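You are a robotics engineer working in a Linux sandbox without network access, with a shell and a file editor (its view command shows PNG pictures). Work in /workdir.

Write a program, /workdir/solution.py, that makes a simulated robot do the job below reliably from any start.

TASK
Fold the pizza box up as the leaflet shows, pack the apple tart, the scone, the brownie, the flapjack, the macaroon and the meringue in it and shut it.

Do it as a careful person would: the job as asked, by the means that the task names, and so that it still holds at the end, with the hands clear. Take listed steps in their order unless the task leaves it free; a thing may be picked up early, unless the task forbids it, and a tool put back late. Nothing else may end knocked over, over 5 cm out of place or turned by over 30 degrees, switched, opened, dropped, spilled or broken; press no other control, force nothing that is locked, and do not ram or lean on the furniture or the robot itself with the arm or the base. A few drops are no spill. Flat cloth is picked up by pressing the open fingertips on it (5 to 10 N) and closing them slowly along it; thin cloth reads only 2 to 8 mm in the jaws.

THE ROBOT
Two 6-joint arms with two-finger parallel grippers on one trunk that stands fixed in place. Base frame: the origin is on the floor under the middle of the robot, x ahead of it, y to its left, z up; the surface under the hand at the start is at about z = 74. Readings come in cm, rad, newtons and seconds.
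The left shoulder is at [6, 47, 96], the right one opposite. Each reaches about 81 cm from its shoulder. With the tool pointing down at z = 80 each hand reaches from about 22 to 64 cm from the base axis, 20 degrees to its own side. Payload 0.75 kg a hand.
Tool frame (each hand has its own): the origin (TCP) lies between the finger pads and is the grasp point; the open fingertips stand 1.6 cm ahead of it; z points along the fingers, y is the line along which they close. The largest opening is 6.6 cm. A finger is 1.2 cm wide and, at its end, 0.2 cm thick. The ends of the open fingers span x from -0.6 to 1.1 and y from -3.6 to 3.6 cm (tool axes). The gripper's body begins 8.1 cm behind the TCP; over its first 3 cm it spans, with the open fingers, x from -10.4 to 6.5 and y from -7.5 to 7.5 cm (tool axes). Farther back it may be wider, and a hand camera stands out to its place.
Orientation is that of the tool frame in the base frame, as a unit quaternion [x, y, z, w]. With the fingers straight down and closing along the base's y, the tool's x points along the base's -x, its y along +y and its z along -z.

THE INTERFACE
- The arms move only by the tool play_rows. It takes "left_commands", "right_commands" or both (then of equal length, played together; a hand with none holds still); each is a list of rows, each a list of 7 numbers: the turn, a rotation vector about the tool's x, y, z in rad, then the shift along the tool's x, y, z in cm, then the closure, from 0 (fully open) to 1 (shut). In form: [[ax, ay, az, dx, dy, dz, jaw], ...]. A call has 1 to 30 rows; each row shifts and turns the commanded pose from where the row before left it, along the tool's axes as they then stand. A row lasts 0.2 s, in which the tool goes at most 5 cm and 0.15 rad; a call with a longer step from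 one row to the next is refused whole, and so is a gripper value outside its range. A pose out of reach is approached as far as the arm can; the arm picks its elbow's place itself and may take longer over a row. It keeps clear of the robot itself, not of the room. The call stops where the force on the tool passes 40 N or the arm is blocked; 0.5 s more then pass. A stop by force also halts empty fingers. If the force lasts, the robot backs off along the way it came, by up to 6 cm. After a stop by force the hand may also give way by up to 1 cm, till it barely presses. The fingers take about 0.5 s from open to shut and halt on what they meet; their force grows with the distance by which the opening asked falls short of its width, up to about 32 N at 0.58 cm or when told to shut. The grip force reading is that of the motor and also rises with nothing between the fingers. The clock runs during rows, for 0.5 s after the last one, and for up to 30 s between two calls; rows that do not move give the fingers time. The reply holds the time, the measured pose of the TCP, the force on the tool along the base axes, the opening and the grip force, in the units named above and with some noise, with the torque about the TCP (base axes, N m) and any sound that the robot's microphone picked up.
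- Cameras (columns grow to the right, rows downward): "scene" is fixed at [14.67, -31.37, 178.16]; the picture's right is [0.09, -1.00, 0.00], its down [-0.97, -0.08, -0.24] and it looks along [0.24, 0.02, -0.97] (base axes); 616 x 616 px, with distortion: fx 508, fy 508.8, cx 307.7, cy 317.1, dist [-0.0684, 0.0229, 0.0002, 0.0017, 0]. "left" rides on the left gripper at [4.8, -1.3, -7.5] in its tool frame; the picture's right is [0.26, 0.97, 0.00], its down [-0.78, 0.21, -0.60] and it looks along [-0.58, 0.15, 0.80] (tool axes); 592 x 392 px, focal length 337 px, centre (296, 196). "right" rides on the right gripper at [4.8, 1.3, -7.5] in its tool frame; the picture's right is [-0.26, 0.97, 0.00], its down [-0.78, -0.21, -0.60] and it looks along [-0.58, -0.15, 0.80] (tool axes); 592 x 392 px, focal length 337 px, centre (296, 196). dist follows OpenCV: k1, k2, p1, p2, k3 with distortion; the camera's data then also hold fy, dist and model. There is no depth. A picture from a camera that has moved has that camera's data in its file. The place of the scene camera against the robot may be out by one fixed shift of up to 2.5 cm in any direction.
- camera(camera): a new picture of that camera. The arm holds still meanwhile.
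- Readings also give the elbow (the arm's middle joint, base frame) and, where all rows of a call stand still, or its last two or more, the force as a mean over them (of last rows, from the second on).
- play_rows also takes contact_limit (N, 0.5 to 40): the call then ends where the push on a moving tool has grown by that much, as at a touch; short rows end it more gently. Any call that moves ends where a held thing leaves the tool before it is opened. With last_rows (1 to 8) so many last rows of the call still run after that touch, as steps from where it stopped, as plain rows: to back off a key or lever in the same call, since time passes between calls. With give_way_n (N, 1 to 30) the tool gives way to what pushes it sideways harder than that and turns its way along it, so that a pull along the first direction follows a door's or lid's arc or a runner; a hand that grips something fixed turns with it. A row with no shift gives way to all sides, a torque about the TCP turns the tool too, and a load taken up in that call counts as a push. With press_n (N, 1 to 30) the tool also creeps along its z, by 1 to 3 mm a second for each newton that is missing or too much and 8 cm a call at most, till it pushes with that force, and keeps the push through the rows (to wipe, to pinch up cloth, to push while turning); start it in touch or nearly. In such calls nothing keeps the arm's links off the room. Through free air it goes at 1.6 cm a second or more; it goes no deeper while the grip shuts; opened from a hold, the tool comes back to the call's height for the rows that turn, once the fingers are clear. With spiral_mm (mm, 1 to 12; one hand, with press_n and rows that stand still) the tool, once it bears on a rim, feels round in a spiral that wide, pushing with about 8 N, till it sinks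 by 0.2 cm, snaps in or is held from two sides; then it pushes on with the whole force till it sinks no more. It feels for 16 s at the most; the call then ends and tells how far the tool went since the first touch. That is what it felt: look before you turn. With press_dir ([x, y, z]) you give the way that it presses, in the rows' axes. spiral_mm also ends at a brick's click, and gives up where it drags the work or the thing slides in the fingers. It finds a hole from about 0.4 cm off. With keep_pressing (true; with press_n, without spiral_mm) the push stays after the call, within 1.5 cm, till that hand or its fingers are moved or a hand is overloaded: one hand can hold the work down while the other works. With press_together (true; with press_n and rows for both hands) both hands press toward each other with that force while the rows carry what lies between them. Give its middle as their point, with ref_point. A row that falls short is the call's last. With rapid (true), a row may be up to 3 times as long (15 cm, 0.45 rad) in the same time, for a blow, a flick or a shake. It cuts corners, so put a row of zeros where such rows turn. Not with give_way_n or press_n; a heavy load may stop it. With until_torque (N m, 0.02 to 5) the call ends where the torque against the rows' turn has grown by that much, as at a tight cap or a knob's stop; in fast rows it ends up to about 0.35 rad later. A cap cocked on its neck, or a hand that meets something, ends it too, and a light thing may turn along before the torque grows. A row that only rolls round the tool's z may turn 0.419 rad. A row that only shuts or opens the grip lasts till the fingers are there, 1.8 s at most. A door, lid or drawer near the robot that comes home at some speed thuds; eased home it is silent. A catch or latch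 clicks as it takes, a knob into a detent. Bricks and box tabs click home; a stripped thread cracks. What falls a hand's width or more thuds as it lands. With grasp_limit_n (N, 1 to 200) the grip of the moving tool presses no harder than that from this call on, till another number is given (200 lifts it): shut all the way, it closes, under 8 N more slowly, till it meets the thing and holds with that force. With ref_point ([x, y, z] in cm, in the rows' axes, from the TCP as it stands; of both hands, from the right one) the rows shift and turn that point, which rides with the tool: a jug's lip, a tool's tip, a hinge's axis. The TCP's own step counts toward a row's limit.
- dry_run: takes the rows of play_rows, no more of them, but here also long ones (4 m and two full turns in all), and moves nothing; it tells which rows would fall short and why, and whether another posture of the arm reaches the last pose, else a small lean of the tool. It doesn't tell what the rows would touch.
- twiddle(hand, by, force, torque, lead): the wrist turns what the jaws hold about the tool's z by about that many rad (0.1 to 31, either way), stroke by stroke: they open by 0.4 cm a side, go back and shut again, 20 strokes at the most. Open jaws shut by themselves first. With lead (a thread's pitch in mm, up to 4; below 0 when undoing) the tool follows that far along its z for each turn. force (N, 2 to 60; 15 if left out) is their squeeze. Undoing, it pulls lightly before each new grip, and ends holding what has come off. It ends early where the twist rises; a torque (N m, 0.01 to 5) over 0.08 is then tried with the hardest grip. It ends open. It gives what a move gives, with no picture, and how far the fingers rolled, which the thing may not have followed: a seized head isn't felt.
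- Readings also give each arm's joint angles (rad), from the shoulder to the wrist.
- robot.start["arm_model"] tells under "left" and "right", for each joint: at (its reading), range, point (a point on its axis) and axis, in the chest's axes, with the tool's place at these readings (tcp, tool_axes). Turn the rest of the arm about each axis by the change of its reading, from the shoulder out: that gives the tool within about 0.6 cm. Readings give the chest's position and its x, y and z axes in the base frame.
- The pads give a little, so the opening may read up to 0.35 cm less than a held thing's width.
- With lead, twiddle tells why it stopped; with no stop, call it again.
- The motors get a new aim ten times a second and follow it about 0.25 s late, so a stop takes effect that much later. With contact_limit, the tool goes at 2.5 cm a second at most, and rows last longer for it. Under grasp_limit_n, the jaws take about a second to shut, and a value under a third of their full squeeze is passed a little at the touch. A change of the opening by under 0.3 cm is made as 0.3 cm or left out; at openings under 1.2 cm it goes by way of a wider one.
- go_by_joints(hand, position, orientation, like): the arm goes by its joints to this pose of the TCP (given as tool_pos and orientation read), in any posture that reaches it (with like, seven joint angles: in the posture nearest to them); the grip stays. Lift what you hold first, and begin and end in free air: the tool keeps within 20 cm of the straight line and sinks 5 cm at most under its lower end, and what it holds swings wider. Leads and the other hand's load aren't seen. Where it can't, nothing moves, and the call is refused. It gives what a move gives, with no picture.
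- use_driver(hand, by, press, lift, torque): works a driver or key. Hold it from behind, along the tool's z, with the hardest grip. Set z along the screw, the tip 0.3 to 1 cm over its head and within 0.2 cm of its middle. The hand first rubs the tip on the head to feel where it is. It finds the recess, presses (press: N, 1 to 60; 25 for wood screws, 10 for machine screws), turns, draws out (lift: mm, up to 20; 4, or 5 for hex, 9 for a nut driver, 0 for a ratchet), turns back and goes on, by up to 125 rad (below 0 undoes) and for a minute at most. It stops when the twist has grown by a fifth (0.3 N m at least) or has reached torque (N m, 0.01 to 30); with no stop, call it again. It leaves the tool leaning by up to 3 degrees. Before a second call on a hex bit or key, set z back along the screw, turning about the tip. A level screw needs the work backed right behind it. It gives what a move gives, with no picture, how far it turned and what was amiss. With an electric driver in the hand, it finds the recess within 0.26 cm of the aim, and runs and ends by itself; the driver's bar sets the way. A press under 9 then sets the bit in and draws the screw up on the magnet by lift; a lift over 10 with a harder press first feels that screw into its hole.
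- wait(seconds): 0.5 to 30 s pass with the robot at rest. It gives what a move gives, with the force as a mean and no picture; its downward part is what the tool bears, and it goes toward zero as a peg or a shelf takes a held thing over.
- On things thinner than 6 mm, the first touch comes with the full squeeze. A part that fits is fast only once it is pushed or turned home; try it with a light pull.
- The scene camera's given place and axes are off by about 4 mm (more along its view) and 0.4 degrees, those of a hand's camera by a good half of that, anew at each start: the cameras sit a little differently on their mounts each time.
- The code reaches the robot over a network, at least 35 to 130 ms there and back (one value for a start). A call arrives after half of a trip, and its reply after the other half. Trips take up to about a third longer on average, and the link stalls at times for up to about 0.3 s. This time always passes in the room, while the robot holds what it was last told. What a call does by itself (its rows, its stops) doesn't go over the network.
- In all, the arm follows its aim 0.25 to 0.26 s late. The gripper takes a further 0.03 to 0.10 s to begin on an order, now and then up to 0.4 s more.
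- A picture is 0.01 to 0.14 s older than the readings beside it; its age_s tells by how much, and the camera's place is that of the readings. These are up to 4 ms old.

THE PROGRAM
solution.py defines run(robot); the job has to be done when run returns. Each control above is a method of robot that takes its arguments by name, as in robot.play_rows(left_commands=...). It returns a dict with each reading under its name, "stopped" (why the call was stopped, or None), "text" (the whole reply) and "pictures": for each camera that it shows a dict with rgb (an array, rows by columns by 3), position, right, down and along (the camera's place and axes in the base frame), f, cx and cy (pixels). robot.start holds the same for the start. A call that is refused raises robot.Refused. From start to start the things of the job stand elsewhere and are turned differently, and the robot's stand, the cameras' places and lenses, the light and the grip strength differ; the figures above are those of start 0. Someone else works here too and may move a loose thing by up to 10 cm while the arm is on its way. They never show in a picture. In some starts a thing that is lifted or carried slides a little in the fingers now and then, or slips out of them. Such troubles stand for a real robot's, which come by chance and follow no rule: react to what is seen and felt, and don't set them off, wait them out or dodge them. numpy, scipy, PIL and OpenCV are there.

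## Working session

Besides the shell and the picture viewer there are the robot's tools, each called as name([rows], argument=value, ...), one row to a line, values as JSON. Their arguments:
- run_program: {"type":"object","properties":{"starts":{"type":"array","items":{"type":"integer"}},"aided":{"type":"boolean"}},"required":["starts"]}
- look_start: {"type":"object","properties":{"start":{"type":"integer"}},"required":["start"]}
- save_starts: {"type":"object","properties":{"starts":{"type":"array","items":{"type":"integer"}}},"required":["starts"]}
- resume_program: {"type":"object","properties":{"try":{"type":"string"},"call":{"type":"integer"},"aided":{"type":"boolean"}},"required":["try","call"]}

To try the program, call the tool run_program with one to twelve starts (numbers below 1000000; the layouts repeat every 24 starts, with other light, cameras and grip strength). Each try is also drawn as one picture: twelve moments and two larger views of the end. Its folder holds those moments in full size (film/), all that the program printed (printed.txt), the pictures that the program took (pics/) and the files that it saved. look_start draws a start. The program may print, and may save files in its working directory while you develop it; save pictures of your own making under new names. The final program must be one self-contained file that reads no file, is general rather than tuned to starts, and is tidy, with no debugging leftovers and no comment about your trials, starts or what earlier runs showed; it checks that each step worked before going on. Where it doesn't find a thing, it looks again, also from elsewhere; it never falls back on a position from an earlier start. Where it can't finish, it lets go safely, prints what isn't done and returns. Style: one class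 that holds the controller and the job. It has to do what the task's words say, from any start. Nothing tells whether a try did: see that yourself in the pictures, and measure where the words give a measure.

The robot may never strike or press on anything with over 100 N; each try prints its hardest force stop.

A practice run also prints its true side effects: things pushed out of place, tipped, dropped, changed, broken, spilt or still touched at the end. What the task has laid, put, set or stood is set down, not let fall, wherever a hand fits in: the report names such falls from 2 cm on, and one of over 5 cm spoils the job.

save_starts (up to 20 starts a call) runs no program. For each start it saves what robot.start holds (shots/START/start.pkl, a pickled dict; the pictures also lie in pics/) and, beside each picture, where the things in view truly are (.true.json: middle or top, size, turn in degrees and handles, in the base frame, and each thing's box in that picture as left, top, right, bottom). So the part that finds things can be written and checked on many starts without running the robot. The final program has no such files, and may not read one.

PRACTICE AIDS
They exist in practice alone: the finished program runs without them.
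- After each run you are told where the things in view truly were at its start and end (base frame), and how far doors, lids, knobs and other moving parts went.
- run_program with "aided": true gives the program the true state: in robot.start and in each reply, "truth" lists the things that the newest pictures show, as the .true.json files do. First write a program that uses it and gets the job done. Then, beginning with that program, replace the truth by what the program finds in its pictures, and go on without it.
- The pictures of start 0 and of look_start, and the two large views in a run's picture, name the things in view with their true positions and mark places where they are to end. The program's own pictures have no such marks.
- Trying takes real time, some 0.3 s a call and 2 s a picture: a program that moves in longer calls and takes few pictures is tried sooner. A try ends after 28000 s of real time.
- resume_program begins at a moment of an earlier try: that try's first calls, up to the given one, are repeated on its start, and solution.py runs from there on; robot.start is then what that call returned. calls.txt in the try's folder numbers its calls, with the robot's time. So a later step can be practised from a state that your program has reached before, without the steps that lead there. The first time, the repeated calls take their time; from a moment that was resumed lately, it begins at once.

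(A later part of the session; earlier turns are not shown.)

```bash
cd /workdir; cat $(ls -d runs/* | tail -1)/log.txt | sed -E 's/ (Rbe|Lbe)=-?[0-9]+//g; s/ M\[[^]]*\]//' | cut -c1-170
```

```text
593 start: op 0.81/23 F[2 0 0] [6.3 0.7 2.7][6.3 -0.1 2.7] box 39.8,-55.0,184.9 z74.3 t0 Rs=92 Fw=90 Wt=63 Ls=92 Iw=116
594 open: op 6.58/0 F[0 0 0] [6.4 3.7 2.7][6.2 -2.8 2.7] box 39.8,-54.9,184.7 Rs=92 Fw=84 Wt=59 Ls=92 Iw=78
595 off: op 6.58/0 F[-1 0 -2] [6.4 3.9 9.4][6.3 -2.7 9.4] box 39.8,-54.8,184.6 Rs=92 Fw=52 Wt=51 Ls=92 Iw=65
597 SCENE57 a1 q 0.80 n 250 err [-0.19  0.  ] -0.2 Fw=52 Lid=0 
598 SCENE58 a0 q 0.66 n 143 err [-0.61 -0.08] 0.7 Fw=52 Lid=0 
601 LOOK59 q 0.68 err [0.04 0.11] -0.3 Fw=54/52 
603 SCENE60 a1 q 0.79 n 249 err [-0.18  0.08] -0.2 Fw=54 Lid=0 
-- slide_box right side 42 -44 180 t=888
605 astride: op 4.18/0 F[1 -1 1] [2.3 3.7 2.9][-1.9 3.8 3. ] box 39.8,-54.8,184.6 Rs=92 Fw=52 Rfe=88 Wt=51 Ls=92 Iw=65
606 gripped: op 0.20/29 F[0 -1 3] [0.3 3.7 2.8][0.1 3.7 2.8] box 39.7,-54.8,184.8 Rs=89 Fw=52 Rfe=86 Wt=51 Ls=92 Iw=65
607 carried: op 0.20/29 F[3 -1 -3] [0.2 3.7 3. ][0. 3.7 3. ] box 42.1,-44.3,180.1 z74.3 t1 Rs=88 Fw=51 Rfe=86 Wt=51 Ls=92 Iw=65
610 SCENE61 a1 q 0.82 n 310 err [-0.16  0.15] -0.4 Fw=54 Lid=0 
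611 SCENE62 a0 q 0.83 n 311 err [-0.16  0.16] -0.4 Fw=54 Lid=0 
614 LOOK63 q 0.49 err [-0.03  0.11] -0.7  MISSED
615 SCENE64 a0 q 0.87 n 309 err [-0.23  0.05] -0.1 Fw=54 Lid=0 
618 LOOK65 q 0.51 err [-0.11  0.11] -0.5  
-- fold_over front wall 54.5 102 t=911
622 down inset 2.9 to 102 lean 30: op 6.58/0 F[-1 1 17] [0.3 2.8 0.3][0.3 -3.8 0.3] box 42.1,-44.3,180.1 Rs=88 Fw=51 Rfe=86 Wt=50 Ls=92 Iw=65
626 folded: op 4.29/7 F[-1 3 23] [0.3 2.6 0.4][0.3 -1.2 2.5] box 42.1,-44.3,180.1 Rs=87 Fw=91 Rfe=112 Wt=41 Ls=91 Iw=63
629 off: op 6.56/0 F[0 0 -4] [0.7 2.8 6.5][0.7 -3.8 6.5] box 42.1,-44.4,180.2 Rs=87 Fw=52 Rfe=86 Wt=41 Ls=91 Iw=63
-- fold_over front wall 50.0 102 t=928
633 down inset 2.6 to 102 lean 30: op 6.51/0 F[1 3 16] [0.2 2.3 0.3][0.1 -4.2 0.3] box 42.1,-44.4,180.2 Rs=87 Fw=52 Rfe=86 Wt=41 Ls=91 Iw=63
637 folded: op 4.03/7 F[0 2 22] [0.2 2.3 0.4][0.2 -1.2 2.3] box 42.1,-44.4,180.2 Rs=87 Fw=91 Rfe=111 Wt=36 Ls=91 Iw=64
640 off: op 6.60/0 F[0 0 -3] [0.7 2.5 6.5][0.6 -4.1 6.4] box 42.0,-44.6,180.1 Rs=87 Fw=52 Rfe=86 Wt=41 Ls=91 Iw=65
641 SCENE66 a0 q 0.85 n 219 err [-0.4   0.01] 0.3 Fw=50 Lid=0 
644 LOOK67 q 0.67 err [ 0.01 -0.06] -0.5 Fw=52/52 Iw=53/65 
-- roll_in t=948
649 on: op 4.99/0 F[1 0 1] [6.5 0. 6.3][6.5 -4.4 4.1] box 42.0,-44.6,180.1 Rs=87 Fw=52 Rfe=86 Wt=43 Ls=91 Iw=65
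650 lever 1.3 6.0: op 4.99/0 F[4 4 -1] [6.5 1.1 5.8][6.5 -3.3 3.6] box 42.0,-44.6,180.4 Rs=87 Fw=56 Rfe=88 Wt=51 Ls=91 Iw=65
651 lever 2.7 5.7: op 4.99/0 F[4 3 -2] [6.6 2.4 5.6][6.5 -2. 3.3] box 42.0,-44.7,180.4 Rs=88 Fw=64 Rfe=97 Wt=51 Ls=91 Iw=65
652 lever 4.0 5.3: op 4.73/0 F[4 2 -1] [6.6 2.6 5.2][6.5 -1.6 3.3] box 42.1,-45.9,180.7 Rs=90 Fw=66 Rfe=99 Wt=52 Ls=91 Iw=67
653 lever 5.2 4.8: op 4.40/5 F[4 2 2] [6.6 2.6 5. ][6.5 -1.4 3.4] box 42.1,-46.7,180.8 Rs=92 Fw=69 Rfe=101 Wt=48 Ls=91 Iw=73
654 lever 6.0 4.3: op 4.36/4 F[4 6 7] [6.6 2.7 4.9][6.5 -1.4 3.5] box 42.1,-47.2,180.7 Rs=92 Fw=70 Rfe=101 Wt=44 Ls=91 Iw=77
655 lever 6.5 3.7: op 4.22/8 F[1 8 13] [6.6 2.8 4.8][6.5 -1.2 3.6] box 42.1,-47.2,180.7 Rs=92 Fw=73 Rfe=102 Wt=33 Ls=91 Iw=89
656 relieve: op 4.18/7 F[0 0 -3] [6.6 2.8 5. ][6.5 -1.2 3.9] box 42.0,-47.3,180.6 z74.2 t1 Rs=92 Fw=73 Rfe=102 Wt=34 Ls=91 Iw=87
657 lever 6.5 3.7: op 4.16/6 F[0 6 23] [6.6 2.8 4.8][6.5 -1.2 3.6] box 42.1,-47.5,180.6 Rs=92 Fw=74 Rfe=102 Wt=35 Ls=91 Iw=86
658 relieve: op 4.16/6 F[1 1 -1] [6.6 2.9 5. ][6.5 -1.1 3.8] box 42.1,-47.5,180.7 Rs=92 Fw=74 Rfe=102 Wt=36 Ls=91 Iw=84
659 lever 6.5 3.7: op 4.11/5 F[0 5 23] [6.6 2.8 4.8][6.5 -1.1 3.6] box 42.2,-47.6,180.5 Rs=92 Fw=75 Rfe=102 Wt=38 Ls=91 Iw=83
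660 relieve: op 4.14/5 F[-1 -2 -2] [6.6 2.8 4.9][6.5 -1.1 3.7] box 42.1,-47.6,180.6 Rs=92 Fw=75 Rfe=102 Wt=38 Ls=91 Iw=82
661 lever 6.5 3.7: op 4.09/4 F[0 5 22] [6.6 2.9 4.7][6.5 -1.1 3.6] box 42.2,-47.6,180.4 Rs=92 Fw=76 Rfe=102 Wt=39 Ls=91 Iw=82
662 relieve: op 4.11/5 F[0 -1 -3] [6.6 2.9 4.8][6.5 -1.1 3.7] box 42.2,-47.6,180.4 Rs=92 Fw=76 Rfe=102 Wt=39 Ls=91 Iw=81
  [663] STOP row 5: the force on the tool passed its limit at 41 N (the readings ar
663 lever 6.7 2.9: op 4.33/11 F[0 1 1] [6.6 3.3 4.6][6.5 -0.9 3.6] box 42.2,-47.7,180.1 Rs=92 Fw=78 Rfe=102 Wt=38 Ls=91 Iw=83
664 relieve: op 4.95/20 F[2 0 -3] [6.7 3.2 5.4][6.5 -1.6 4.3] box 42.4,-48.0,180.1 z74.6 t2 Rs=92 Fw=66 Rfe=89 Wt=25 Ls=91 Iw=96
665 lever 6.7 2.9: op 4.82/20 F[1 3 19] [6.7 3.1 4.4][6.5 -1.6 3.3] box 42.5,-48.2,180.4 Rs=92 Fw=69 Rfe=89 Wt=13 Ls=91 Iw=108
666 relieve: op 4.82/20 F[2 0 -3] [6.7 3.2 5. ][6.5 -1.5 4. ] box 42.8,-48.1,180.1 z74.6 t1 Rs=92 Fw=68 Rfe=89 Wt=13 Ls=91 Iw=108
667 lever 6.7 2.9: op 4.80/20 F[3 3 16] [6.7 3.1 4.3][6.5 -1.6 3.3] box 42.7,-48.2,180.5 Rs=92 Fw=69 Rfe=89 Wt=12 Ls=91 Iw=108
668 relieve: op 4.80/20 F[1 0 -2] [6.7 3.2 4.9][6.5 -1.5 3.9] box 43.0,-48.0,180.4 z74.6 t1 Rs=92 Fw=68 Rfe=89 Wt=12 Ls=91 Iw=108
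669 lever 6.7 2.9: op 4.80/20 F[2 2 15] [6.7 3.1 4.2][6.5 -1.6 3.3] box 42.8,-48.2,181.1 Rs=92 Fw=69 Rfe=89 Wt=12 Ls=91 Iw=109
670 relieve: op 4.80/20 F[0 -1 -3] [6.7 3.2 4.8][6.5 -1.5 3.9] box 43.1,-48.0,180.9 z74.6 t1 Rs=92 Fw=68 Rfe=89 Wt=12 Ls=91 Iw=108
671 open: op 6.60/0 F[0 1 -1] [6.7 3.8 5. ][6.4 -2.6 3.8] box 43.1,-48.1,180.9 Rs=92 Fw=59 Rfe=89 Wt=27 Ls=91 Iw=65
672 off: op 6.60/0 F[0 -1 -2] [6.2 3.6 11.4][6. -2.9 10.2] box 43.1,-48.3,181.1 Rs=92 Fw=52 Rfe=89 Wt=28 Ls=91 Iw=65
674 SCENE68 a1 q 0.82 n 336 err [-0.01  0.04] -0.4 Fw=50 Lid=0 
675 SCENE69 a0 q 0.71 n 141 err [-0.48 -0.07] 0.5 Fw=50 Lid=0 
678 LOOK70 q 0.76 err [ 0.11 -0.24] -0.4 Fw=48/52 
-- fold_over front wall 47.8 102 t=991
682 down inset 2.4 to 102 lean 30: op 6.56/0 F[2 2 15] [0.2 2.6 0.3][0.2 -4. 0.3] box 43.1,-48.3,181.1 Rs=92 Fw=52 Rfe=89 Wt=28 Ls=91 Iw=65 Lfe=88
686 folded: op 4.00/8 F[0 4 20] [0.2 2.3 0.4][0.2 -1.2 2.4] box 43.1,-48.4,181.2 Rs=91 Fw=91 Rfe=113 Wt=33 Ls=90 Iw=65 Lfe=113
689 off: op 6.60/0 F[-1 1 -2] [0.4 2.3 6.5][0.4 -4.3 6.5] box 43.0,-48.5,181.2 Rs=91 Fw=52 Rfe=88 Wt=33 Ls=90 Iw=65 Lfe=88
690 SCENE71 a0 q 0.84 n 192 err [-0.38  0.  ] 0.2 Fw=50 Lid=0 
693 LOOK72 q 0.74 err [ 0.16 -0.07] -0.5 Fw=51/52 Iw=44/65 
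-- roll_in t=1011
698 on: op 4.99/0 F[2 1 1] [6.4 -0.4 6.6][6.4 -4.9 4.4] box 43.0,-48.5,181.2 Rs=91 Fw=52 Rfe=88 Wt=36 Ls=90 Iw=65
699 lever 1.3 6.0: op 4.99/0 F[4 2 -2] [6.3 0.9 6.1][6.3 -3.5 3.8] box 43.0,-48.7,181.5 Rs=91 Fw=61 Rfe=89 Wt=42 Ls=90 Iw=68
700 lever 2.7 5.7: op 4.99/0 F[4 2 -2] [6.4 2.3 5.7][6.4 -2.1 3.4] box 43.0,-48.8,181.5 Rs=91 Fw=63 Rfe=89 Wt=44 Ls=90 Iw=72
701 lever 4.0 5.3: op 4.73/0 F[2 2 -1] [6.5 2.6 5.2][6.4 -1.7 3.2] box 43.1,-49.8,182.0 Rs=91 Fw=64 Rfe=89 Wt=45 Ls=90 Iw=75
702 lever 5.2 4.8: op 4.47/6 F[2 4 4] [6.4 2.6 5. ][6.4 -1.5 3.4] box 43.2,-50.5,181.8 Rs=91 Fw=67 Rfe=89 Wt=35 Ls=91 Iw=86
703 lever 6.0 4.3: op 4.40/4 F[2 5 8] [6.4 2.9 4.8][6.4 -1.3 3.4] box 43.2,-50.8,181.8 Rs=91 Fw=71 Rfe=89 Wt=35 Ls=92 Iw=87
704 relieve: op 4.42/5 F[-1 -1 -2] [6.4 2.9 4.9][6.4 -1.3 3.4] box 43.3,-50.8,181.7 Rs=91 Fw=71 Rfe=89 Wt=35 Ls=92 Iw=87
705 lever 6.0 4.3: op 4.38/4 F[3 6 14] [6.4 2.9 4.8][6.3 -1.3 3.4] box 43.3,-50.9,181.7 Rs=91 Fw=71 Rfe=89 Wt=35 Ls=92 Iw=87
706 relieve: op 4.38/3 F[-1 -1 -2] [6.4 2.9 4.9][6.3 -1.2 3.5] box 43.3,-50.9,181.7 Rs=91 Fw=72 Rfe=89 Wt=35 Ls=92 Iw=87
707 lever 6.0 4.3: op 4.36/3 F[2 4 12] [6.4 2.9 4.8][6.4 -1.2 3.3] box 43.4,-50.9,181.5 Rs=91 Fw=72 Rfe=89 Wt=36 Ls=92 Iw=86
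708 relieve: op 4.38/3 F[0 1 -3] [6.4 3. 4.9][6.4 -1.2 3.4] box 43.3,-50.9,181.5 Rs=91 Fw=72 Rfe=89 Wt=36 Ls=92 Iw=86
709 lever 6.0 4.3: op 4.36/2 F[2 4 13] [6.4 3. 4.7][6.4 -1.2 3.3] box 43.4,-51.0,181.5 Rs=91 Fw=72 Rfe=89 Wt=36 Ls=92 Iw=86
710 relieve: op 4.36/3 F[-1 -1 -2] [6.4 2.9 5. ][6.4 -1.2 3.5] box 43.5,-51.0,181.4 Rs=91 Fw=73 Rfe=89 Wt=36 Ls=92 Iw=85
711 lever 6.5 3.7: op 4.18/9 F[3 5 21] [6.4 3.1 4.6][6.4 -1. 3.4] box 43.4,-51.1,181.2 Rs=91 Fw=76 Rfe=89 Wt=26 Ls=92 Iw=95
712 relieve: op 4.18/8 F[-1 -2 -1] [6.4 3. 4.7][6.4 -1. 3.5] box 43.4,-51.0,181.2 Rs=91 Fw=76 Rfe=89 Wt=26 Ls=92 Iw=95
713 lever 6.5 3.7: op 4.14/8 F[4 6 20] [6.4 3.1 4.5][6.4 -0.9 3.4] box 43.5,-51.1,181.1 Rs=91 Fw=76 Rfe=89 Wt=27 Ls=92 Iw=95
714 relieve: op 4.14/8 F[0 0 -3] [6.4 3.1 4.6][6.4 -0.9 3.4] box 43.4,-51.1,181.1 Rs=91 Fw=77 Rfe=89 Wt=27 Ls=92 Iw=95
715 lever 6.5 3.7: op 4.11/7 F[5 5 20] [6.4 3.1 4.5][6.4 -0.9 3.4] box 43.4,-51.1,181.2 Rs=91 Fw=78 Rfe=89 Wt=28 Ls=92 Iw=94
716 relieve: op 4.07/6 F[-1 0 -1] [6.4 3. 4.6][6.4 -0.9 3.4] box 43.4,-51.1,181.1 Rs=91 Fw=78 Rfe=89 Wt=28 Ls=92 Iw=94
717 lever 6.5 3.7: op 4.03/5 F[3 5 20] [6.4 3. 4.5][6.4 -0.8 3.4] box 43.5,-51.2,181.1 Rs=91 Fw=78 Rfe=89 Wt=32 Ls=92 Iw=90
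718 relieve: op 4.00/5 F[-1 0 0] [6.4 3. 4.6][6.4 -0.8 3.4] box 43.5,-51.2,181.1 Rs=91 Fw=78 Rfe=89 Wt=32 Ls=92 Iw=90
719 lever 6.7 2.9: op 3.61/11 F[3 7 36] [6.5 2.9 4.3][6.5 -0.6 3.5] box 43.5,-51.2,180.9 Rs=91 Fw=82 Rfe=89 Wt=21 Ls=92 Iw=102
720 relieve: op 3.61/10 F[-1 -2 -2] [6.4 2.9 4.4][6.4 -0.6 3.6] box 43.5,-51.2,180.8 Rs=91 Fw=82 Rfe=89 Wt=23 Ls=92 Iw=100
721 lever 6.7 2.9: op 3.45/4 F[4 4 11] [6.5 3.2 3.3][6.5 -0.2 2.6] box 43.5,-51.4,180.8 Rs=91 Fw=90 Rfe=91 Wt=35 Ls=92 Iw=99
  [722] STOP row 1: the held thing left the tool; the commanded pose is now the mea
722 relieve: op 3.37/0 F[-2 -2 0] [6.5 2.8 3.3][6.6 -0.5 2.6] box 43.6,-51.9,180.8 Rs=91 Fw=84 Rfe=89 Wt=50 Ls=92 Iw=89
723 lever 6.7 2.9: op 3.41/1 F[4 1 -2] [6.6 2.9 3.4][6.6 -0.5 2.7] box 43.5,-52.4,181.1 Rs=91 Fw=84 Rfe=89 Wt=50 Ls=92 Iw=88
724 lever 6.6 2.1: op 2.68/1 F[2 1 2] [6.6 2.3 2.8][6.5 -0.3 2.5] box 43.6,-52.6,181.1 Rs=91 Fw=87 Rfe=90 Wt=53 Ls=92 Iw=97
725 lever 5.9 2.0: op 2.16/2 F[4 1 -2] [6.6 1.9 2.7][6.5 -0.3 2.7] box 43.6,-52.6,181.1 Rs=91 Fw=88 Rfe=90 Wt=58 Ls=92 Iw=101
726 lever 5.3 2.0: op 1.74/2 F[3 0 -3] [6.5 1.4 2.7][6.5 -0.4 2.9] box 43.7,-52.5,181.2 z74.3 t1 Rs=91 Fw=89 Rfe=90 Wt=63 Ls=92 Iw=106
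727 pinch: op 0.92/24 F[3 0 0] [6.5 0.7 2.8][6.5 -0.2 2.9] box 43.6,-52.7,181.5 z74.4 t1 Rs=91 Fw=90 Rfe=90 Wt=65 Ls=92 Iw=114
728 rocked: op 0.81/23 F[1 0 0] [6.6 0.7 2.8][6.6 -0.1 2.8] box 43.5,-52.6,181.5 z74.3 t0 Rs=91 Fw=90 Rfe=90 Wt=60 Ls=92 Iw=119
729 bear 10: op 0.95/11 F[1 0 0] [6.5 0.7 2.7][6.5 -0.2 2.8] box 43.7,-52.7,180.9 z74.3 t1 Rs=91 Fw=90 Rfe=90 Wt=65 Ls=92 Iw=115
730 bear 18: op 0.97/9 F[1 1 2] [6.5 0.7 2.4][6.5 -0.3 2.6] box 43.7,-52.7,181.2 Rs=91 Fw=90 Rfe=90 Wt=65 Ls=92 Iw=115
731 bear 25: op 0.99/7 F[4 0 12] [6.6 0.7 2. ][6.6 -0.3 2.2] box 43.7,-52.7,181.4 Rs=91 Fw=90 Rfe=90 Wt=65 Ls=92 Iw=115
732 bear 30: op 0.99/8 F[3 1 12] [6.8 0.7 1.4][6.7 -0.2 1.5] box 43.7,-52.7,181.4 Rs=91 Fw=90 Rfe=90 Wt=65 Ls=92 Iw=114
733 bear 30: op 0.99/8 F[0 1 17] [6.8 0.7 1. ][6.8 -0.3 1.1] box 43.7,-52.7,181.4 Rs=91 Fw=90 Rfe=90 Wt=66 Ls=92 Iw=114
734 bear 30: op 0.95/7 F[-3 0 24] [6.8 0.7 1. ][6.7 -0.2 1. ] box 43.7,-52.7,181.5 Rs=91 Fw=90 Rfe=90 Wt=70 Ls=92 Iw=110
735 bear 30: op 0.99/8 F[0 0 25] [6.8 0.7 0.9][6.8 -0.3 1. ] box 43.7,-52.7,181.5 Rs=91 Fw=90 Rfe=90 Wt=71 Ls=92 Iw=109
736 bear 30: op 1.19/10 F[6 1 25] [6.8 0.7 0.8][6.8 -0.4 1. ] box 43.7,-52.7,181.5 Rs=91 Fw=90 Rfe=90 Wt=71 Ls=92 Iw=109
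737 bear 30: op 1.41/9 F[-2 0 30] [6.7 0.8 0.7][6.7 -0.6 1. ] box 43.7,-52.7,181.5 Rs=91 Fw=90 Rfe=90 Wt=71 Ls=92 Iw=109
  [738] !! heard: click, click
738 bear 30: op 0.99/8 F[-5 -1 30] [6.7 0.7 0.6][6.7 -0.2 0.7] box 43.8,-52.8,182.1 Rs=91 Fw=90 Rfe=90 Wt=88 Ls=92 Iw=92
739 open: op 6.53/0 F[5 2 16] [6.9 2.4 0.5][6.5 -4. 1.3] box 44.0,-53.0,184.0 Rs=91 Fw=89 Rfe=90 Wt=90 Ls=92 Iw=89
740 off: op 6.60/0 F[0 0 -3] [7.2 2.6 5.7][6.8 -3.9 6.5] box 43.8,-53.1,184.8 Rs=91 Fw=89 Rfe=90 Wt=90 Ls=92 Iw=89
742 SCENE73 a1 q 0.73 n 230 err [-0.55 -0.05] 0.3 Fw=90 Lid=0 
743 SCENE74 a0 q 0.73 n 231 err [-0.55 -0.05] 0.4 Fw=90 Lid=0 
746 LOOK75 q 0.44 err [0.15 0.02] -0.7  MISSED
747 SCENE76 a0 q 0.82 n 232 err [-0.49 -0.06] 0.1 Fw=90 Lid=0 
750 LOOK77 q 0.37 err [ 0.14 -0.02] -0.9  MISSED
752 SCENE78 a1 q 0.73 n 231 err [-0.56 -0.06] 0.4 Fw=90 Lid=0 
755 LOOK79 q 0.77 err [0.15 0.07] -0.8  
-- seat_front t=1092
761 press 10: op 6.58/0 F[0 0 14] [-3. 0.1 5.3][3.6 0. 5.4] box 43.8,-53.1,184.8 Rs=91 Fw=90 Wt=90 Ls=92 Iw=89
762 press 18: op 6.60/0 F[0 0 15] [-3. 0.1 5.3][3.6 0. 5.4] box 43.8,-53.1,184.8 Rs=91 Fw=90 Wt=90 Ls=92 Iw=89
763 press 26: op 6.60/0 F[3 0 23] [-3. 0.2 5.4][3.6 0.1 5.4] box 43.8,-53.1,184.8 Rs=91 Fw=90 Wt=90 Ls=92 Iw=89
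764 press 31: op 6.58/0 F[3 0 29] [-3. 0.2 5.3][3.6 0.1 5.4] box 43.8,-53.1,184.8 Rs=91 Fw=90 Wt=91 Ls=92 Iw=89
765 press 31: op 6.58/0 F[0 0 28] [-3. 0.2 5.4][3.6 0.1 5.4] box 43.8,-53.1,184.8 Rs=91 Fw=90 Wt=91 Ls=92 Iw=89
767 off: op 6.60/0 F[0 -1 -2] [-2.8 0.1 9. ][3.8 0. 9. ] box 43.8,-53.1,184.8 Rs=91 Fw=89 Wt=90 Ls=92 Iw=89
770 SCENE80 a1 q 0.73 n 230 err [-0.54 -0.04] 0.3 Fw=90 Lid=0 
```

```bash
cd /workdir; ls; cat build.py; wc -l src/*.py; cat src/a_head.py src/b_ctrl.py
```

```text
build.py
dev
pics
runs
shots
solution.py
src
src_093
src_094
src_095
start0
tmp
"""build.py experiment.py [run_dir mark]"""
import sys,glob,base64,pickle
src=''.join(open(f).read() for f in sorted(glob.glob('/workdir/src/[a-z]_*.py')))
if sys.argv[1]=='final':
    src+=open('/workdir/src/run.py').read()
else:
    st=None
    if len(sys.argv)>2:
        raw=open(glob.glob(f'/workdir/runs/{sys.argv[2]}*/mark_{sys.argv[3]}.pkl')[0],'rb').read(); st=base64.b64encode(raw).decode()
        print('resume call',pickle.loads(raw)[0])
    src+=open('/workdir/src/dev.py').read()+f'STATE={st!r}\n'+open(sys.argv[1]).read()
open('/workdir/solution.py','w').write(src); compile(src,'solution.py','exec')
   359 src/a_head.py
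   163 src/b_ctrl.py
   302 src/c_see.py
   455 src/d_fold.py
   145 src/dev.py
   212 src/e_pack.py
   162 src/f_lid.py
     4 src/run.py
  1802 total
"""Folds a pizza box from its flat blank, packs six pastries in it and shuts it."""
import itertools
import math
from typing import NamedTuple

import cv2
import numpy as np
from scipy import ndimage, optimize
from scipy.spatial.transform import Rotation

TABLE = 74.0
CARD = 0.3
WALL_TOP = 0.67
OPEN = 6.6              # widest opening of the jaws
TIP = 1.6               # the fingertips stand this far ahead of the TCP
HANDS = ("left", "right")
X, Y, UP = np.eye(3)
NEAR = (0 * X, 2.5 * X, -2.5 * X, 2.5 * Y, -2.5 * Y)
WORK_PLACE = 42, -44, 180       # where the box is folded (x, y, yaw): all its creases are in the right arm's reach
LID_PLACE = 40, -9, 190         # where it is shut: both arms reach it
PARKING = {"left": [(32, 35, 100, 0)], "right": [(24, -76, 104, -60), (34, -52, 116, -10)]}     # x, y, z, yaw
CELLS = [(x, y) for y in (4.4, -3.4) for x in (5.5, 0, -5.5)]       # the pastries' places in the box
# The way of the fingertip that rolls the inner wall in: how far it is past the front wall's crease and over the table,
# the opening, the hand's lean and the push.
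ROLL_IN = ((1.3, 6.0, 5.0, 27, 0), (2.7, 5.7, 5.0, 27, 0), (4.0, 5.3, 4.65, 25, 1), (5.2, 4.8, 4.3, 22, 2),
           (6.0, 4.3, 4.3, 19, 2), (6.5, 3.7, 3.9, 16, 2), (6.7, 2.9, 3.4, 12, 2), (6.6, 2.1, 2.9, 6, 2),
           (5.9, 2.0, 2.2, -2, 0), (5.3, 2.0, 1.8, -8, 0))
# The pushes and rolls with which the hand then rocks the tabs into their slots.
BEARING = ((10, 7), (18, 0), (25, 0), (30, 0), (30, 0), (30, -3), (30, 3), (30, 3), (30, 3), (30, -6), (30, -4), (32, 7),
           (32, 4), (32, -7))
# The lid when it is shut, and when it has sprung open more or less far.
LID_SHAPES = [{"back wall": wall, "lid": lid, "flap": 85.0} for wall, lid in ((88, 94), (82, 70), (74, 60), (66, 52), (53, 54))]
DOWN = np.diag([-1.0, 1.0, -1.0])

UPPER_ARM, FOREARM, HAND, ELBOW_OFFSET = 30.594, 30.0, 19.97, 0.1974
JOINT_RANGE = np.array([[-3.054, 3.054], [-1.815, 1.222], [0.035, 3.107],
                        [-3.054, 3.054], [-1.833, 2.199], [-3.054, 3.054]])
JOINT_LAG = np.array([1.5, 11.0, 7.0, 3.0, 3.0, 3.5]) * 1e-3    # rad by which friction holds each joint back
JOINT_GIVE = np.array([11.0, 3.2, 5.2, 12.0, 5.5, 15.0]) * 1e-3  # rad by which each yields to 1 N m
FLANGE = np.array([[0.0, 0, 1], [0, 1, 0], [-1, 0, 0]])
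# How far an arm may be from its model: the joints' zeros, the shoulder's place and tilt, the camera's place and turn.
ARM_DOUBT = np.array([0.02] * 3 + [0.06] * 3 + [0.7, 0.7, 0.3] + [0.006] * 2 + [0.15] * 3 + [0.004] * 3)


def vec(*values):
    return np.array(values, float)


def unit(v):
    return v / np.linalg.norm(v)


def sind(degrees):
    return math.sin(math.radians(degrees))


def cosd(degrees):
    return math.cos(math.radians(degrees))


def spin(rotation_vector):
    return cv2.Rodrigues(np.asarray(rotation_vector, float))[0]


def turn(axis, degrees):
    return spin(axis * math.radians(degrees))


def rotvec(matrix):
    return Rotation.from_matrix(matrix).as_rotvec()


def wrap(degrees, period=360):
    return (degrees + period / 2) % period - period / 2


def heading(v):
    return math.degrees(math.atan2(v[1], v[0]))


def mirror(hand):
    return 1 if hand == "right" else -1


def shoulder(hand):
    return vec(6, -47 * mirror(hand), 96)


def forward_kinematics(q, hand):
    m, pitch = mirror(hand), q[1] + q[2] - math.pi / 2
    waist = spin(UP * m * q[0])
    wrist = shoulder(hand) + waist @ vec(UPPER_ARM * math.sin(q[1] + ELBOW_OFFSET) + FOREARM * math.cos(pitch), 0,
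                                         UPPER_ARM * math.cos(q[1] + ELBOW_OFFSET) - FOREARM * math.sin(pitch))
    axes = waist @ spin(Y * pitch) @ spin(X * m * q[3]) @ spin(Y * q[4]) @ spin(X * m * q[5]) @ FLANGE
    return wrist + HAND * axes[:, 2], axes


def inverse_kinematics(place, axes, hand, near=None):
    """Joint angles for a tool pose, nearest to `near`; None where the wrist is out of reach."""
    m, wrist = mirror(hand), place - HAND * axes[:, 2] - shoulder(hand)
    waist, radius, span = math.atan2(wrist[1], wrist[0]), math.hypot(*wrist[:2]), np.linalg.norm(wrist)
    if not 2 < span < UPPER_ARM + FOREARM - 1e-3:
        return None
    lean = math.atan2(radius, wrist[2]) - math.acos((UPPER_ARM ** 2 + span ** 2 - FOREARM ** 2) / (2 * UPPER_ARM * span))
    pitch = math.atan2(UPPER_ARM * math.cos(lean) - wrist[2], radius - UPPER_ARM * math.sin(lean))
    rest = (spin(UP * waist) @ spin(Y * pitch)).T @ axes @ FLANGE.T
    q = vec(m * waist, lean - ELBOW_OFFSET, pitch - lean + ELBOW_OFFSET + math.pi / 2,
            m * math.atan2(rest[1, 0], -rest[2, 0]), math.acos(np.clip(rest[0, 0], -1, 1)),
            m * math.atan2(rest[0, 1], rest[0, 2]))
    if near is None:
        return q
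    postures = [q, q * vec(1, 1, 1, 1, -1, 1) + vec(0, 0, 0, math.pi, 0, math.pi)]
    for posture in postures:
        posture[[3, 5]] += 2 * math.pi * np.round((near - posture)[[3, 5]] / (2 * math.pi))
    return min(postures, key=lambda posture: np.abs(posture - near).sum())


def true_pose(q, hand, errors):
    """Where the tool is at these joint readings on an arm with these errors."""
    (place, axes), tilt = forward_kinematics(q + errors[:6], hand), spin(vec(*errors[9:11], 0))
    return shoulder(hand) + errors[6:9] + tilt @ (place - shoulder(hand)), tilt @ axes


def joint_margin(q):
    return -1.0 if q is None else float(np.minimum(q - JOINT_RANGE[:, 0], JOINT_RANGE[:, 1] - q).min())


def gravity_sag(q):
    """How far the shoulder and the elbow come to rest below their command."""
    pitch = q[1] + q[2] - math.pi / 2
    from_elbow = FOREARM * math.cos(pitch) + 10 * math.cos(pitch + q[4])
    return vec(0, 4.5e-4 * (UPPER_ARM * math.sin(q[1] + ELBOW_OFFSET) + from_elbow), 2e-4 * from_elbow, 0, 0, 0)


def joint_strain(q, hand, push):
    """How far the joints yield when the fingertips push with this force (N)."""
    def work(angles):
        place, axes = forward_kinematics(angles, hand)
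        return (place + TIP * axes[:, 2]) @ push / 100

    if not push.any():
        return np.zeros(6)
    return JOINT_GIVE * vec(*((work(q + 1e-4 * one) - work(q)) / 1e-4 for one in np.eye(6)))


def arm_balls(q, hand):
    """Balls (x, y, z, radius) that cover an arm in this posture."""
    place, axes = forward_kinematics(q, hand)
    elbow = shoulder(hand) + spin(UP * mirror(hand) * q[0]) @ spin(Y * (q[1] + ELBOW_OFFSET)) @ UP * UPPER_ARM
    balls = np.array([(*shoulder(hand), 8), (*elbow, 6.5), (*place - HAND * axes[:, 2], 5),
                      (*place - 10 * axes[:, 2], 8), (*place, 4.5)])
    return np.linspace(balls[:-1], balls[1:], 8).reshape(-1, 4)


def parking_poses(hand, camera):
    """The poses in which an arm may wait, first the one that hides least of the table from a camera."""
    rays = np.array([unit(vec(x, y, TABLE) - camera) for x in range(28, 61, 8) for y in range(-78, 11, 8)])

    def hidden(pose):
        balls = arm_balls(inverse_kinematics(*pose, hand), hand)
        return (np.linalg.norm(np.cross(rays[:, None], balls[:, :3] - camera), axis=-1) < balls[:, 3] + 2).any(axis=1).sum()

    return sorted(((vec(x, y, z), turn(UP, yaw) @ DOWN) for x, y, z, yaw in PARKING[hand]), key=hidden)


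def aim(place, axes, opening=None, push=0.0):
    """A waypoint: the pose of the TCP, the opening (None keeps it) and the fingertips' push (a number: downward)."""
    return place, axes, opening, -UP * push if np.isscalar(push) else push


class Panel(NamedTuple):
    """A part of the flat blank, in the box's frame: x to its right side, y toward the lid."""
    parent: str
    crease: tuple       # a point on the crease by which it hangs on its parent
    out: float          # the heading from that crease across the panel
    outline: tuple

    @property
    def width(self):
        return float(((np.array(self.outline) - self.crease) @ vec(cosd(self.out), sind(self.out))).max())


def across(parent, *half):
    """A panel that spans the blank's middle line, from the right half of its outline."""
    return Panel(parent, (0, half[0][1]), math.copysign(90, half[-1][1] - half[0][1]),
                 (*half, *((-x, y) for x, y in half[::-1])))


def pair(name, parent, crease, out, *outline):
    """A panel of the right half and its mirror image."""
    return {f"{side} {name}": Panel(parent.format(side), (sign * crease[0], crease[1]), 90 + sign * (out - 90),
                                    tuple((sign * x, y) for x, y in outline)) for side, sign in (("right", 1), ("left", -1))}


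PANELS = {
    "base": across(None, (9.65, -10.17), (9.65, 10.16)),
    **pair("side", "base", (9.65, 0), 0, (9.65, -9.82), (14.65, -9.82), (14.65, 9.82), (9.65, 9.82)),
    **pair("front ear", "{} side", (9.65, -9.82), -90, (9.95, -9.82), (14.5, -9.82), (14.5, -13.9), (13.4, -15.85), (9.95, -15.85)),
    **pair("back ear", "{} side", (9.65, 9.82), 90, (9.95, 9.82), (14.5, 9.82), (14.5, 13.65), (13.4, 15.6), (9.95, 15.6)),
    "front wall": across("base", (9.8, -10.17), (9.8, -15.17)),
    "wall top": across("front wall", (9.4, -15.17), (9.4, -15.84)),
    "inner wall": across("wall top", (9.35, -15.84), (9.2, -20.7)),
    **pair("tab", "inner wall", (5.3, -20.7), -90, (3.6, -20.7), (7.1, -20.7), (6.9, -21.0), (3.8, -21.0)),
    "back wall": across("base", (9.7, 10.16), (9.7, 15.23)),
    "lid": across("back wall", (9.24, 15.23), (9.24, 34.6)),
    **pair("wing", "lid", (9.24, 26.5), 0,
           (9.24, 15.7), (10.1, 16.0), (11.15, 16.8), (12.35, 18.3), (13.4, 20.35), (13.4, 32.2), (9.24, 33.8)),
    "flap": across("lid", (8.7, 34.6), (7.6, 38.68)),
}
SIDES, FRONT = ("right side", "left side"), ("front wall", "wall top", "inner wall")
EARS = [name for name in PANELS if name.endswith("ear")]


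def panel_frames(angles):
    """For each panel the turn and the shift that take it from the flat blank to its folded place."""
    frames = {"base": (np.eye(3), np.zeros(3))}
    for name, (parent, crease, out, _) in list(PANELS.items())[1:]:
        hinge, fold = vec(*crease, CARD / 2), turn(vec(sind(out), -cosd(out), 0), angles[name])
        axes, shift = frames[parent]
        frames[name] = axes @ fold, shift + axes @ (hinge - fold @ hinge)
    return frames


def hanging_on(creases):
    """For each panel, whether it moves with one of these creases."""
    moves = {None: False}
    for name, panel in PANELS.items():
        moves[name] = name in creases or moves[panel.parent]
    return np.array([moves[name] for name in PANELS])


def panel_edges(outline):
    """The start, the end and the outward normal of each edge of an outline."""
    corners = np.array([(*corner, 0) for corner in outline], float)
    ends = np.roll(corners, -1, axis=0)
    normals = np.cross(ends - corners, UP) / np.linalg.norm(ends - corners, axis=1, keepdims=True)
    return corners, ends, normals * np.sign(np.sum(normals * (corners - corners.mean(0)), axis=1, keepdims=True))


def rim_points(spacing=0.5):
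    """Points along the edges of all panels: the panel's number, the place and the outward normal of each."""
    points = [(number, start + (end - start) * part, normal) for number, panel in enumerate(PANELS.values())
              for start, end, normal in zip(*panel_edges(panel.outline))
              for count in [math.ceil(np.linalg.norm(end - start) / spacing)] for part in (np.arange(count) + 0.5) / count]
    return tuple(np.array(column) for column in zip(*points))


EDGES = {name: panel_edges(panel.outline) for name, panel in PANELS.items()}
RIM_PANEL, RIM_PLACE, RIM_NORMAL = rim_points()


def pinhole(picture):
    """The picture without its lens's distortion, as the logarithm of each colour."""
    f, centre = picture["f"], vec(picture["cx"], picture["cy"])
    rgb = np.ascontiguousarray(picture["rgb"], np.float32)
    if "dist" in picture:
        lens, plain = (np.array([[f, 0, centre[0]], [0, fy, centre[1]], [0, 0, 1]]) for fy in (picture["fy"], f))
        rgb = cv2.undistort(rgb, lens, np.array(picture["dist"], float), None, plain)
    axes = Rotation.from_matrix(np.column_stack([picture[name] for name in ("right", "down", "along")])).as_matrix()
    return View(np.log(cv2.GaussianBlur(rgb, (0, 0), 0.8) + 6), np.array(picture["position"], float), axes, f, centre)


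class View(NamedTuple):
    colours: np.ndarray
    place: np.ndarray
    axes: np.ndarray
    f: float
    centre: np.ndarray

    def pixels(self, points):
        local = (points - self.place) @ self.axes
        return self.centre + self.f * local[..., :2] / np.maximum(local[..., 2:], 0.5)

    def rays(self, pixels):
        rays = np.concatenate([(pixels - self.centre) / self.f, np.ones_like(pixels[..., :1])], axis=-1) @ self.axes.T
        return rays / np.linalg.norm(rays, axis=-1, keepdims=True)

    def seen_from(self, axes, origin):
        """The same view with the camera's place given in another frame."""
        return self._replace(place=(self.place - origin) @ axes, axes=axes.T @ self.axes)


class Fit(NamedTuple):
    """The box as one picture shows it, and the edge points that were found: on the box, in the picture, and their normals."""
    pose: tuple
    angles: dict
    quality: float
    points: np.ndarray
    pixels: np.ndarray
    normals: np.ndarray


def sample(image, pixels):
    pixels = pixels.astype(np.float32)
    return cv2.remap(image, pixels[..., 0], pixels[..., 1], cv2.INTER_LINEAR, borderValue=[math.nan] * 4)


class Kind(NamedTuple):
    """A pastry's shape and its colour: the logarithms of its brightness, red / green and green / blue against the table's."""
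    round: bool
    length: float
    width: float
    rim_height: float
    colour: tuple


KINDS = {
    "apple tart": Kind(True, 4.3, 4.3, 1.6, (-0.6, 0.66, 0.54)),
    "scone": Kind(True, 4.3, 4.3, 1.8, (0.05, 0.33, 0.6)),
    "brownie": Kind(False, 4.0, 4.0, 2.0, (-0.6, 0.4, 0.2)),
    "flapjack": Kind(False, 5.2, 3.0, 1.8, (0.15, 0.2, 0.66)),
    "macaroon": Kind(True, 4.3, 4.3, 1.0, (0.45, 0.03, 0.14)),
    "meringue": Kind(True, 4.3, 4.3, 1.0, (0.35, 0.15, 0.0)),
}


class Pastry(NamedTuple):
    kind: Kind
    spot: np.ndarray
    yaw: float = 0.0
    score: float = 0.0

    def rim(self):
        """Points round the pastry, from its middle, each with the heading of its outward normal."""
        _, length, width = self.kind[:3]
        if self.kind.round:
            return [(turn(UP, out) @ X * width / 2, out) for out in range(0, 360, 15)]
        return [(turn(UP, self.yaw + out) @ vec(deep / 2, wide * part, 0), self.yaw + out) for part in np.linspace(-0.38, 0.38, 6)
                for out, deep, wide in ((0, length, width), (90, width, length), (180, length, width), (270, width, length))]

    def distance(self, point):
        """How far a point lies from the pastry's rim, seen from above."""
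        local = np.abs(turn(UP, -self.yaw) @ (point - self.spot))[:2]
        if self.kind.round:
            return float(np.linalg.norm(local)) - self.kind.width / 2
        return float(np.linalg.norm(np.maximum(local - (self.kind.length / 2, self.kind.width / 2), 0)))


class Grasp(NamedTuple):
    cost: float
    hand: str
    jaw: float          # the heading along which the jaws close
    tilt: float
    width: float


class Unfinished(Exception):
    """A step of the job could not be done."""


class PizzaBoxJob:

    def __init__(self, robot):
        self.robot = robot
        self.clicks = 0
        self.centre, self.yaw, self.angles = vec(45, -30, TABLE), 0.0, dict.fromkeys(PANELS, 0.0)
        self.scene_pose = {}                    # the scene camera's place and axes, once they are measured
        self.loose, self.packed = {}, {}        # the pastries on the table, and the places of those in the box
        self.start_arms()

    # ---------------------------------------------------------------- the arms

    def start_arms(self):
        self.reading = self.robot.start
        self.closure = dict.fromkeys(HANDS, 0.0)
        self.errors = {hand: np.zeros(len(ARM_DOUBT)) for hand in HANDS}
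        self.drag = {hand: np.zeros(6) for hand in HANDS}       # which way each joint last moved
        self.parking = {hand: parking_poses(hand, vec(*self.reading["pictures"]["scene"]["position"])) for hand in HANDS}
        self.goal, self.command, self.was, self.mount = {}, {}, {}, {}
        for hand in HANDS:
            place, axes = self.read_pose(hand)
            self.mount[hand] = pinhole(self.reading["pictures"][hand]).seen_from(axes, place)
            self.was[hand] = self.joints(hand)
            self.rebase(hand)

    def read_pose(self, hand):
        return (np.array(self.reading[hand + "_tool_pos"], float),
                Rotation.from_quat(self.reading[hand + "_orientation"]).as_matrix())

    def joints(self, hand="right"):
        listed = np.delete(np.array(self.reading[hand + "_joint angles"], float), 2)
        exact = inverse_kinematics(*self.read_pose(hand), hand, listed)
        return listed if exact is None or np.abs(exact - listed).max() > 0.03 else exact

    def pose(self, hand="right"):
        return true_pose(self.joints(hand), hand, self.errors[hand])

    def fingertip(self, finger, hand="right"):
        place, axes = self.pose(hand)
        return place + axes @ vec(0, finger * self.opening(hand) / 2, TIP)

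    def opening(self, hand="right"):
        return self.reading[hand + "_opening"]

    def force(self, hand="right"):
        return np.array(self.reading.get(hand + "_mean force", self.reading[hand + "_wrist_force"]), float)

    def posture(self, place, axes, hand="right", near=None):
        """The joint readings at which the tool truly has this pose, or None."""
        errors = self.errors[hand]
        tilt = spin(vec(*errors[9:11], 0))
        q = inverse_kinematics(shoulder(hand) + (place - shoulder(hand) - errors[6:9]) @ tilt, tilt.T @ axes, hand,
                               None if near is None else near + errors[:6])
        return None if q is None else q - errors[:6]

    def solve(self, place, axes, hand, near=None):
        """The joint readings for a pose or, where it is just out of reach, for one a little nearer to the shoulder."""
        inward = unit(shoulder(hand) - place + HAND * axes[:, 2])
        for nearer in (0, 0.5, 1, 2, 3):
            q = self.posture(place + nearer * inward, axes, hand, near)
            if q is not None:
                return q
        raise Unfinished("a place is out of the arm's reach")

    def strain(self, q, hand, push):
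        return joint_strain(q + self.errors[hand][:6], hand, push)

    def command_for(self, q, hand):
        """The pose to command so that the soft joints come to rest at q."""
        return forward_kinematics(q - gravity_sag(q) + JOINT_LAG * self.drag[hand], hand)

    def rebase(self, hand):
        """Takes a free hand's measured pose as the start of its next move."""
        q = self.joints(hand)
        told = inverse_kinematics(*self.command[hand], hand, q) if hand in self.command else None
        if told is not None:
            stood = np.abs(q - self.was[hand]) < 0.006
            self.drag[hand] = np.where(stood, np.clip((told + gravity_sag(q) - q) / JOINT_LAG, -1, 1), self.drag[hand])
        self.goal[hand] = (*self.pose(hand), np.zeros(3))
        self.command[hand] = self.command_for(q, hand)

    def feel(self, hand="right"):
        """Takes a pressing hand's measured pose and push as the start of its next move.

        Returns by how much the joints' command lies beyond what these two explain."""
        q, push = self.joints(hand), -self.force(hand)
        self.goal[hand] = (*self.pose(hand), push)
        told = inverse_kinematics(*self.command[hand], hand, q)
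        return np.zeros(6) if told is None else told - q - self.strain(q, hand, push)

    def move(self, *waypoints, hand="right", step=3.0, swing=6.5, loaded=False, bias=None, **options):
        """Goes through the waypoints by at most step cm and swing degrees a row; tells whether nothing stopped it.

        A loaded hand goes on from where it was told to be, a free one from where it is."""
        if not loaded:
            self.rebase(hand)
        (place, axes, push), sent, closure = self.goal[hand], self.command[hand], self.closure[hand]
        self.was[hand] = self.joints(hand)
        q = self.solve(place, axes, hand, self.was[hand])
        strained = q + self.strain(q, hand, push)
        rows, states = [], []
        for to_place, to_axes, opening, to_push in waypoints:
            to_closure = closure if opening is None else float(np.clip(1 - opening / OPEN, 0, 1))
            twist = rotvec(axes.T @ to_axes)
            count = math.ceil(max(np.linalg.norm(to_place - place) / step, math.degrees(np.linalg.norm(twist)) / swing,
                                  np.linalg.norm(to_push - push) / 8, 0.5) - 1e-6)
            for part in np.arange(1, count + 1) / count:
                goal = place + (to_place - place) * part, axes @ spin(twist * part), push + (to_push - push) * part
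                q, before = self.solve(*goal[:2], hand, q), strained
                strained = q + self.strain(q, hand, goal[2])
                self.drag[hand] = np.clip(self.drag[hand] + (strained - before) / 0.003, -1, 1)
                command = self.command_for(strained, hand) if bias is None else forward_kinematics(strained + bias, hand)
                jaw = closure + (to_closure - closure) * part
                roll, way = rotvec(sent[1].T @ command[1]), command[0] - sent[0]
                pieces = math.ceil(max(np.linalg.norm(roll) / 0.148, np.linalg.norm(way) / 4.9, 1))
                for _ in range(pieces):
                    rows.append([float(v) for v in (*(roll / pieces), *(sent[1].T @ way / pieces), jaw)])
                    sent = sent[0] + way / pieces, sent[1] @ spin(roll / pieces)
                    states.append((goal, sent, jaw, self.drag[hand]))
            place, axes, push, closure = to_place, to_axes, to_push, to_closure
        for first in range(0, len(rows), 30):
            batch = rows[first:first + 30]
            self.reading = self.robot.play_rows(**{hand + "_commands": batch}, **options)
            self.goal[hand], self.command[hand], self.closure[hand], self.drag[hand] = states[first + len(batch) - 1]
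            self.clicks += self.reading["text"].count("click")
            if self.reading["stopped"] or "out of reach" in self.reading["text"]:
                self.goal[hand], self.command[hand] = (*self.pose(hand), np.zeros(3)), self.read_pose(hand)
                self.drag[hand] = np.clip(gravity_sag(self.joints(hand)) / JOINT_LAG, -1, 1)
                if self.closure[hand] < 1:
                    self.closure[hand] = float(np.clip(1 - self.opening(hand) / OPEN, 0, 1))
                return False
        return True

    def settle(self, place, axes, hand="right", opening=None, within=0.15, **options):
        """Goes to a pose in free air and corrects what the joints fall short by."""
        for _ in range(3):
            self.move(aim(place, axes, opening), hand=hand, **options)
            if (np.linalg.norm(self.fingertip(0, hand) - place - TIP * axes[:, 2]) < within
                    and np.linalg.norm(rotvec(self.pose(hand)[1].T @ axes)) < 0.015):
                return

    def shift(self, by, hand="right", opening=None, **options):
        place, axes = self.goal[hand][:2] if options.get("loaded") else self.pose(hand)
        return self.move(aim(place + by, axes, opening), hand=hand, **options)

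    def grip(self, opening, hand="right", **options):
        place, axes, push = self.goal[hand]
        return self.move(aim(place, axes, opening, push), hand=hand, loaded=True, **options)

    def pause(self, seconds):
        self.reading = self.robot.wait(seconds=seconds)
        self.clicks += self.reading["text"].count("click")

    def travel(self, place, axes, hand="right", opening=None, floor=9.5):
        """Goes to a pose through the air, by the joints, with the TCP at least floor cm over the table."""
        now, now_axes = self.pose(hand)
        start, end = (vec(*p[:2], max(p[2], TABLE + floor)) for p in (now, place))
        first, last = self.solve(start, now_axes, hand, self.joints(hand)), self.solve(end, axes, hand)
        way = [aim(start, now_axes)] if start[2] > now[2] + 0.1 else []
        count = math.ceil(max(np.abs(last - first).max() / 0.11, np.linalg.norm(end - start) / 3.5, 1))
        for part in np.arange(1, count + 1) / count:
            on_way, way_axes = true_pose(first + (last - first) * part, hand, self.errors[hand])
            on_way[2] = max(on_way[2], TABLE + floor)
            way.append(aim(on_way, way_axes, opening))
        return self.move(*way, aim(place, axes, opening), hand=hand, step=4.0, swing=7.5)

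    def park(self, hand, choice=0):
        """Takes a hand out of the other one's way and out of the scene camera's view of the work."""
        place, axes = self.parking[hand][choice]
        for _ in range(3):
            if np.linalg.norm(self.pose(hand)[0] - place) > 3:
                self.travel(place, axes, hand, floor=max(16, self.headroom()))
```

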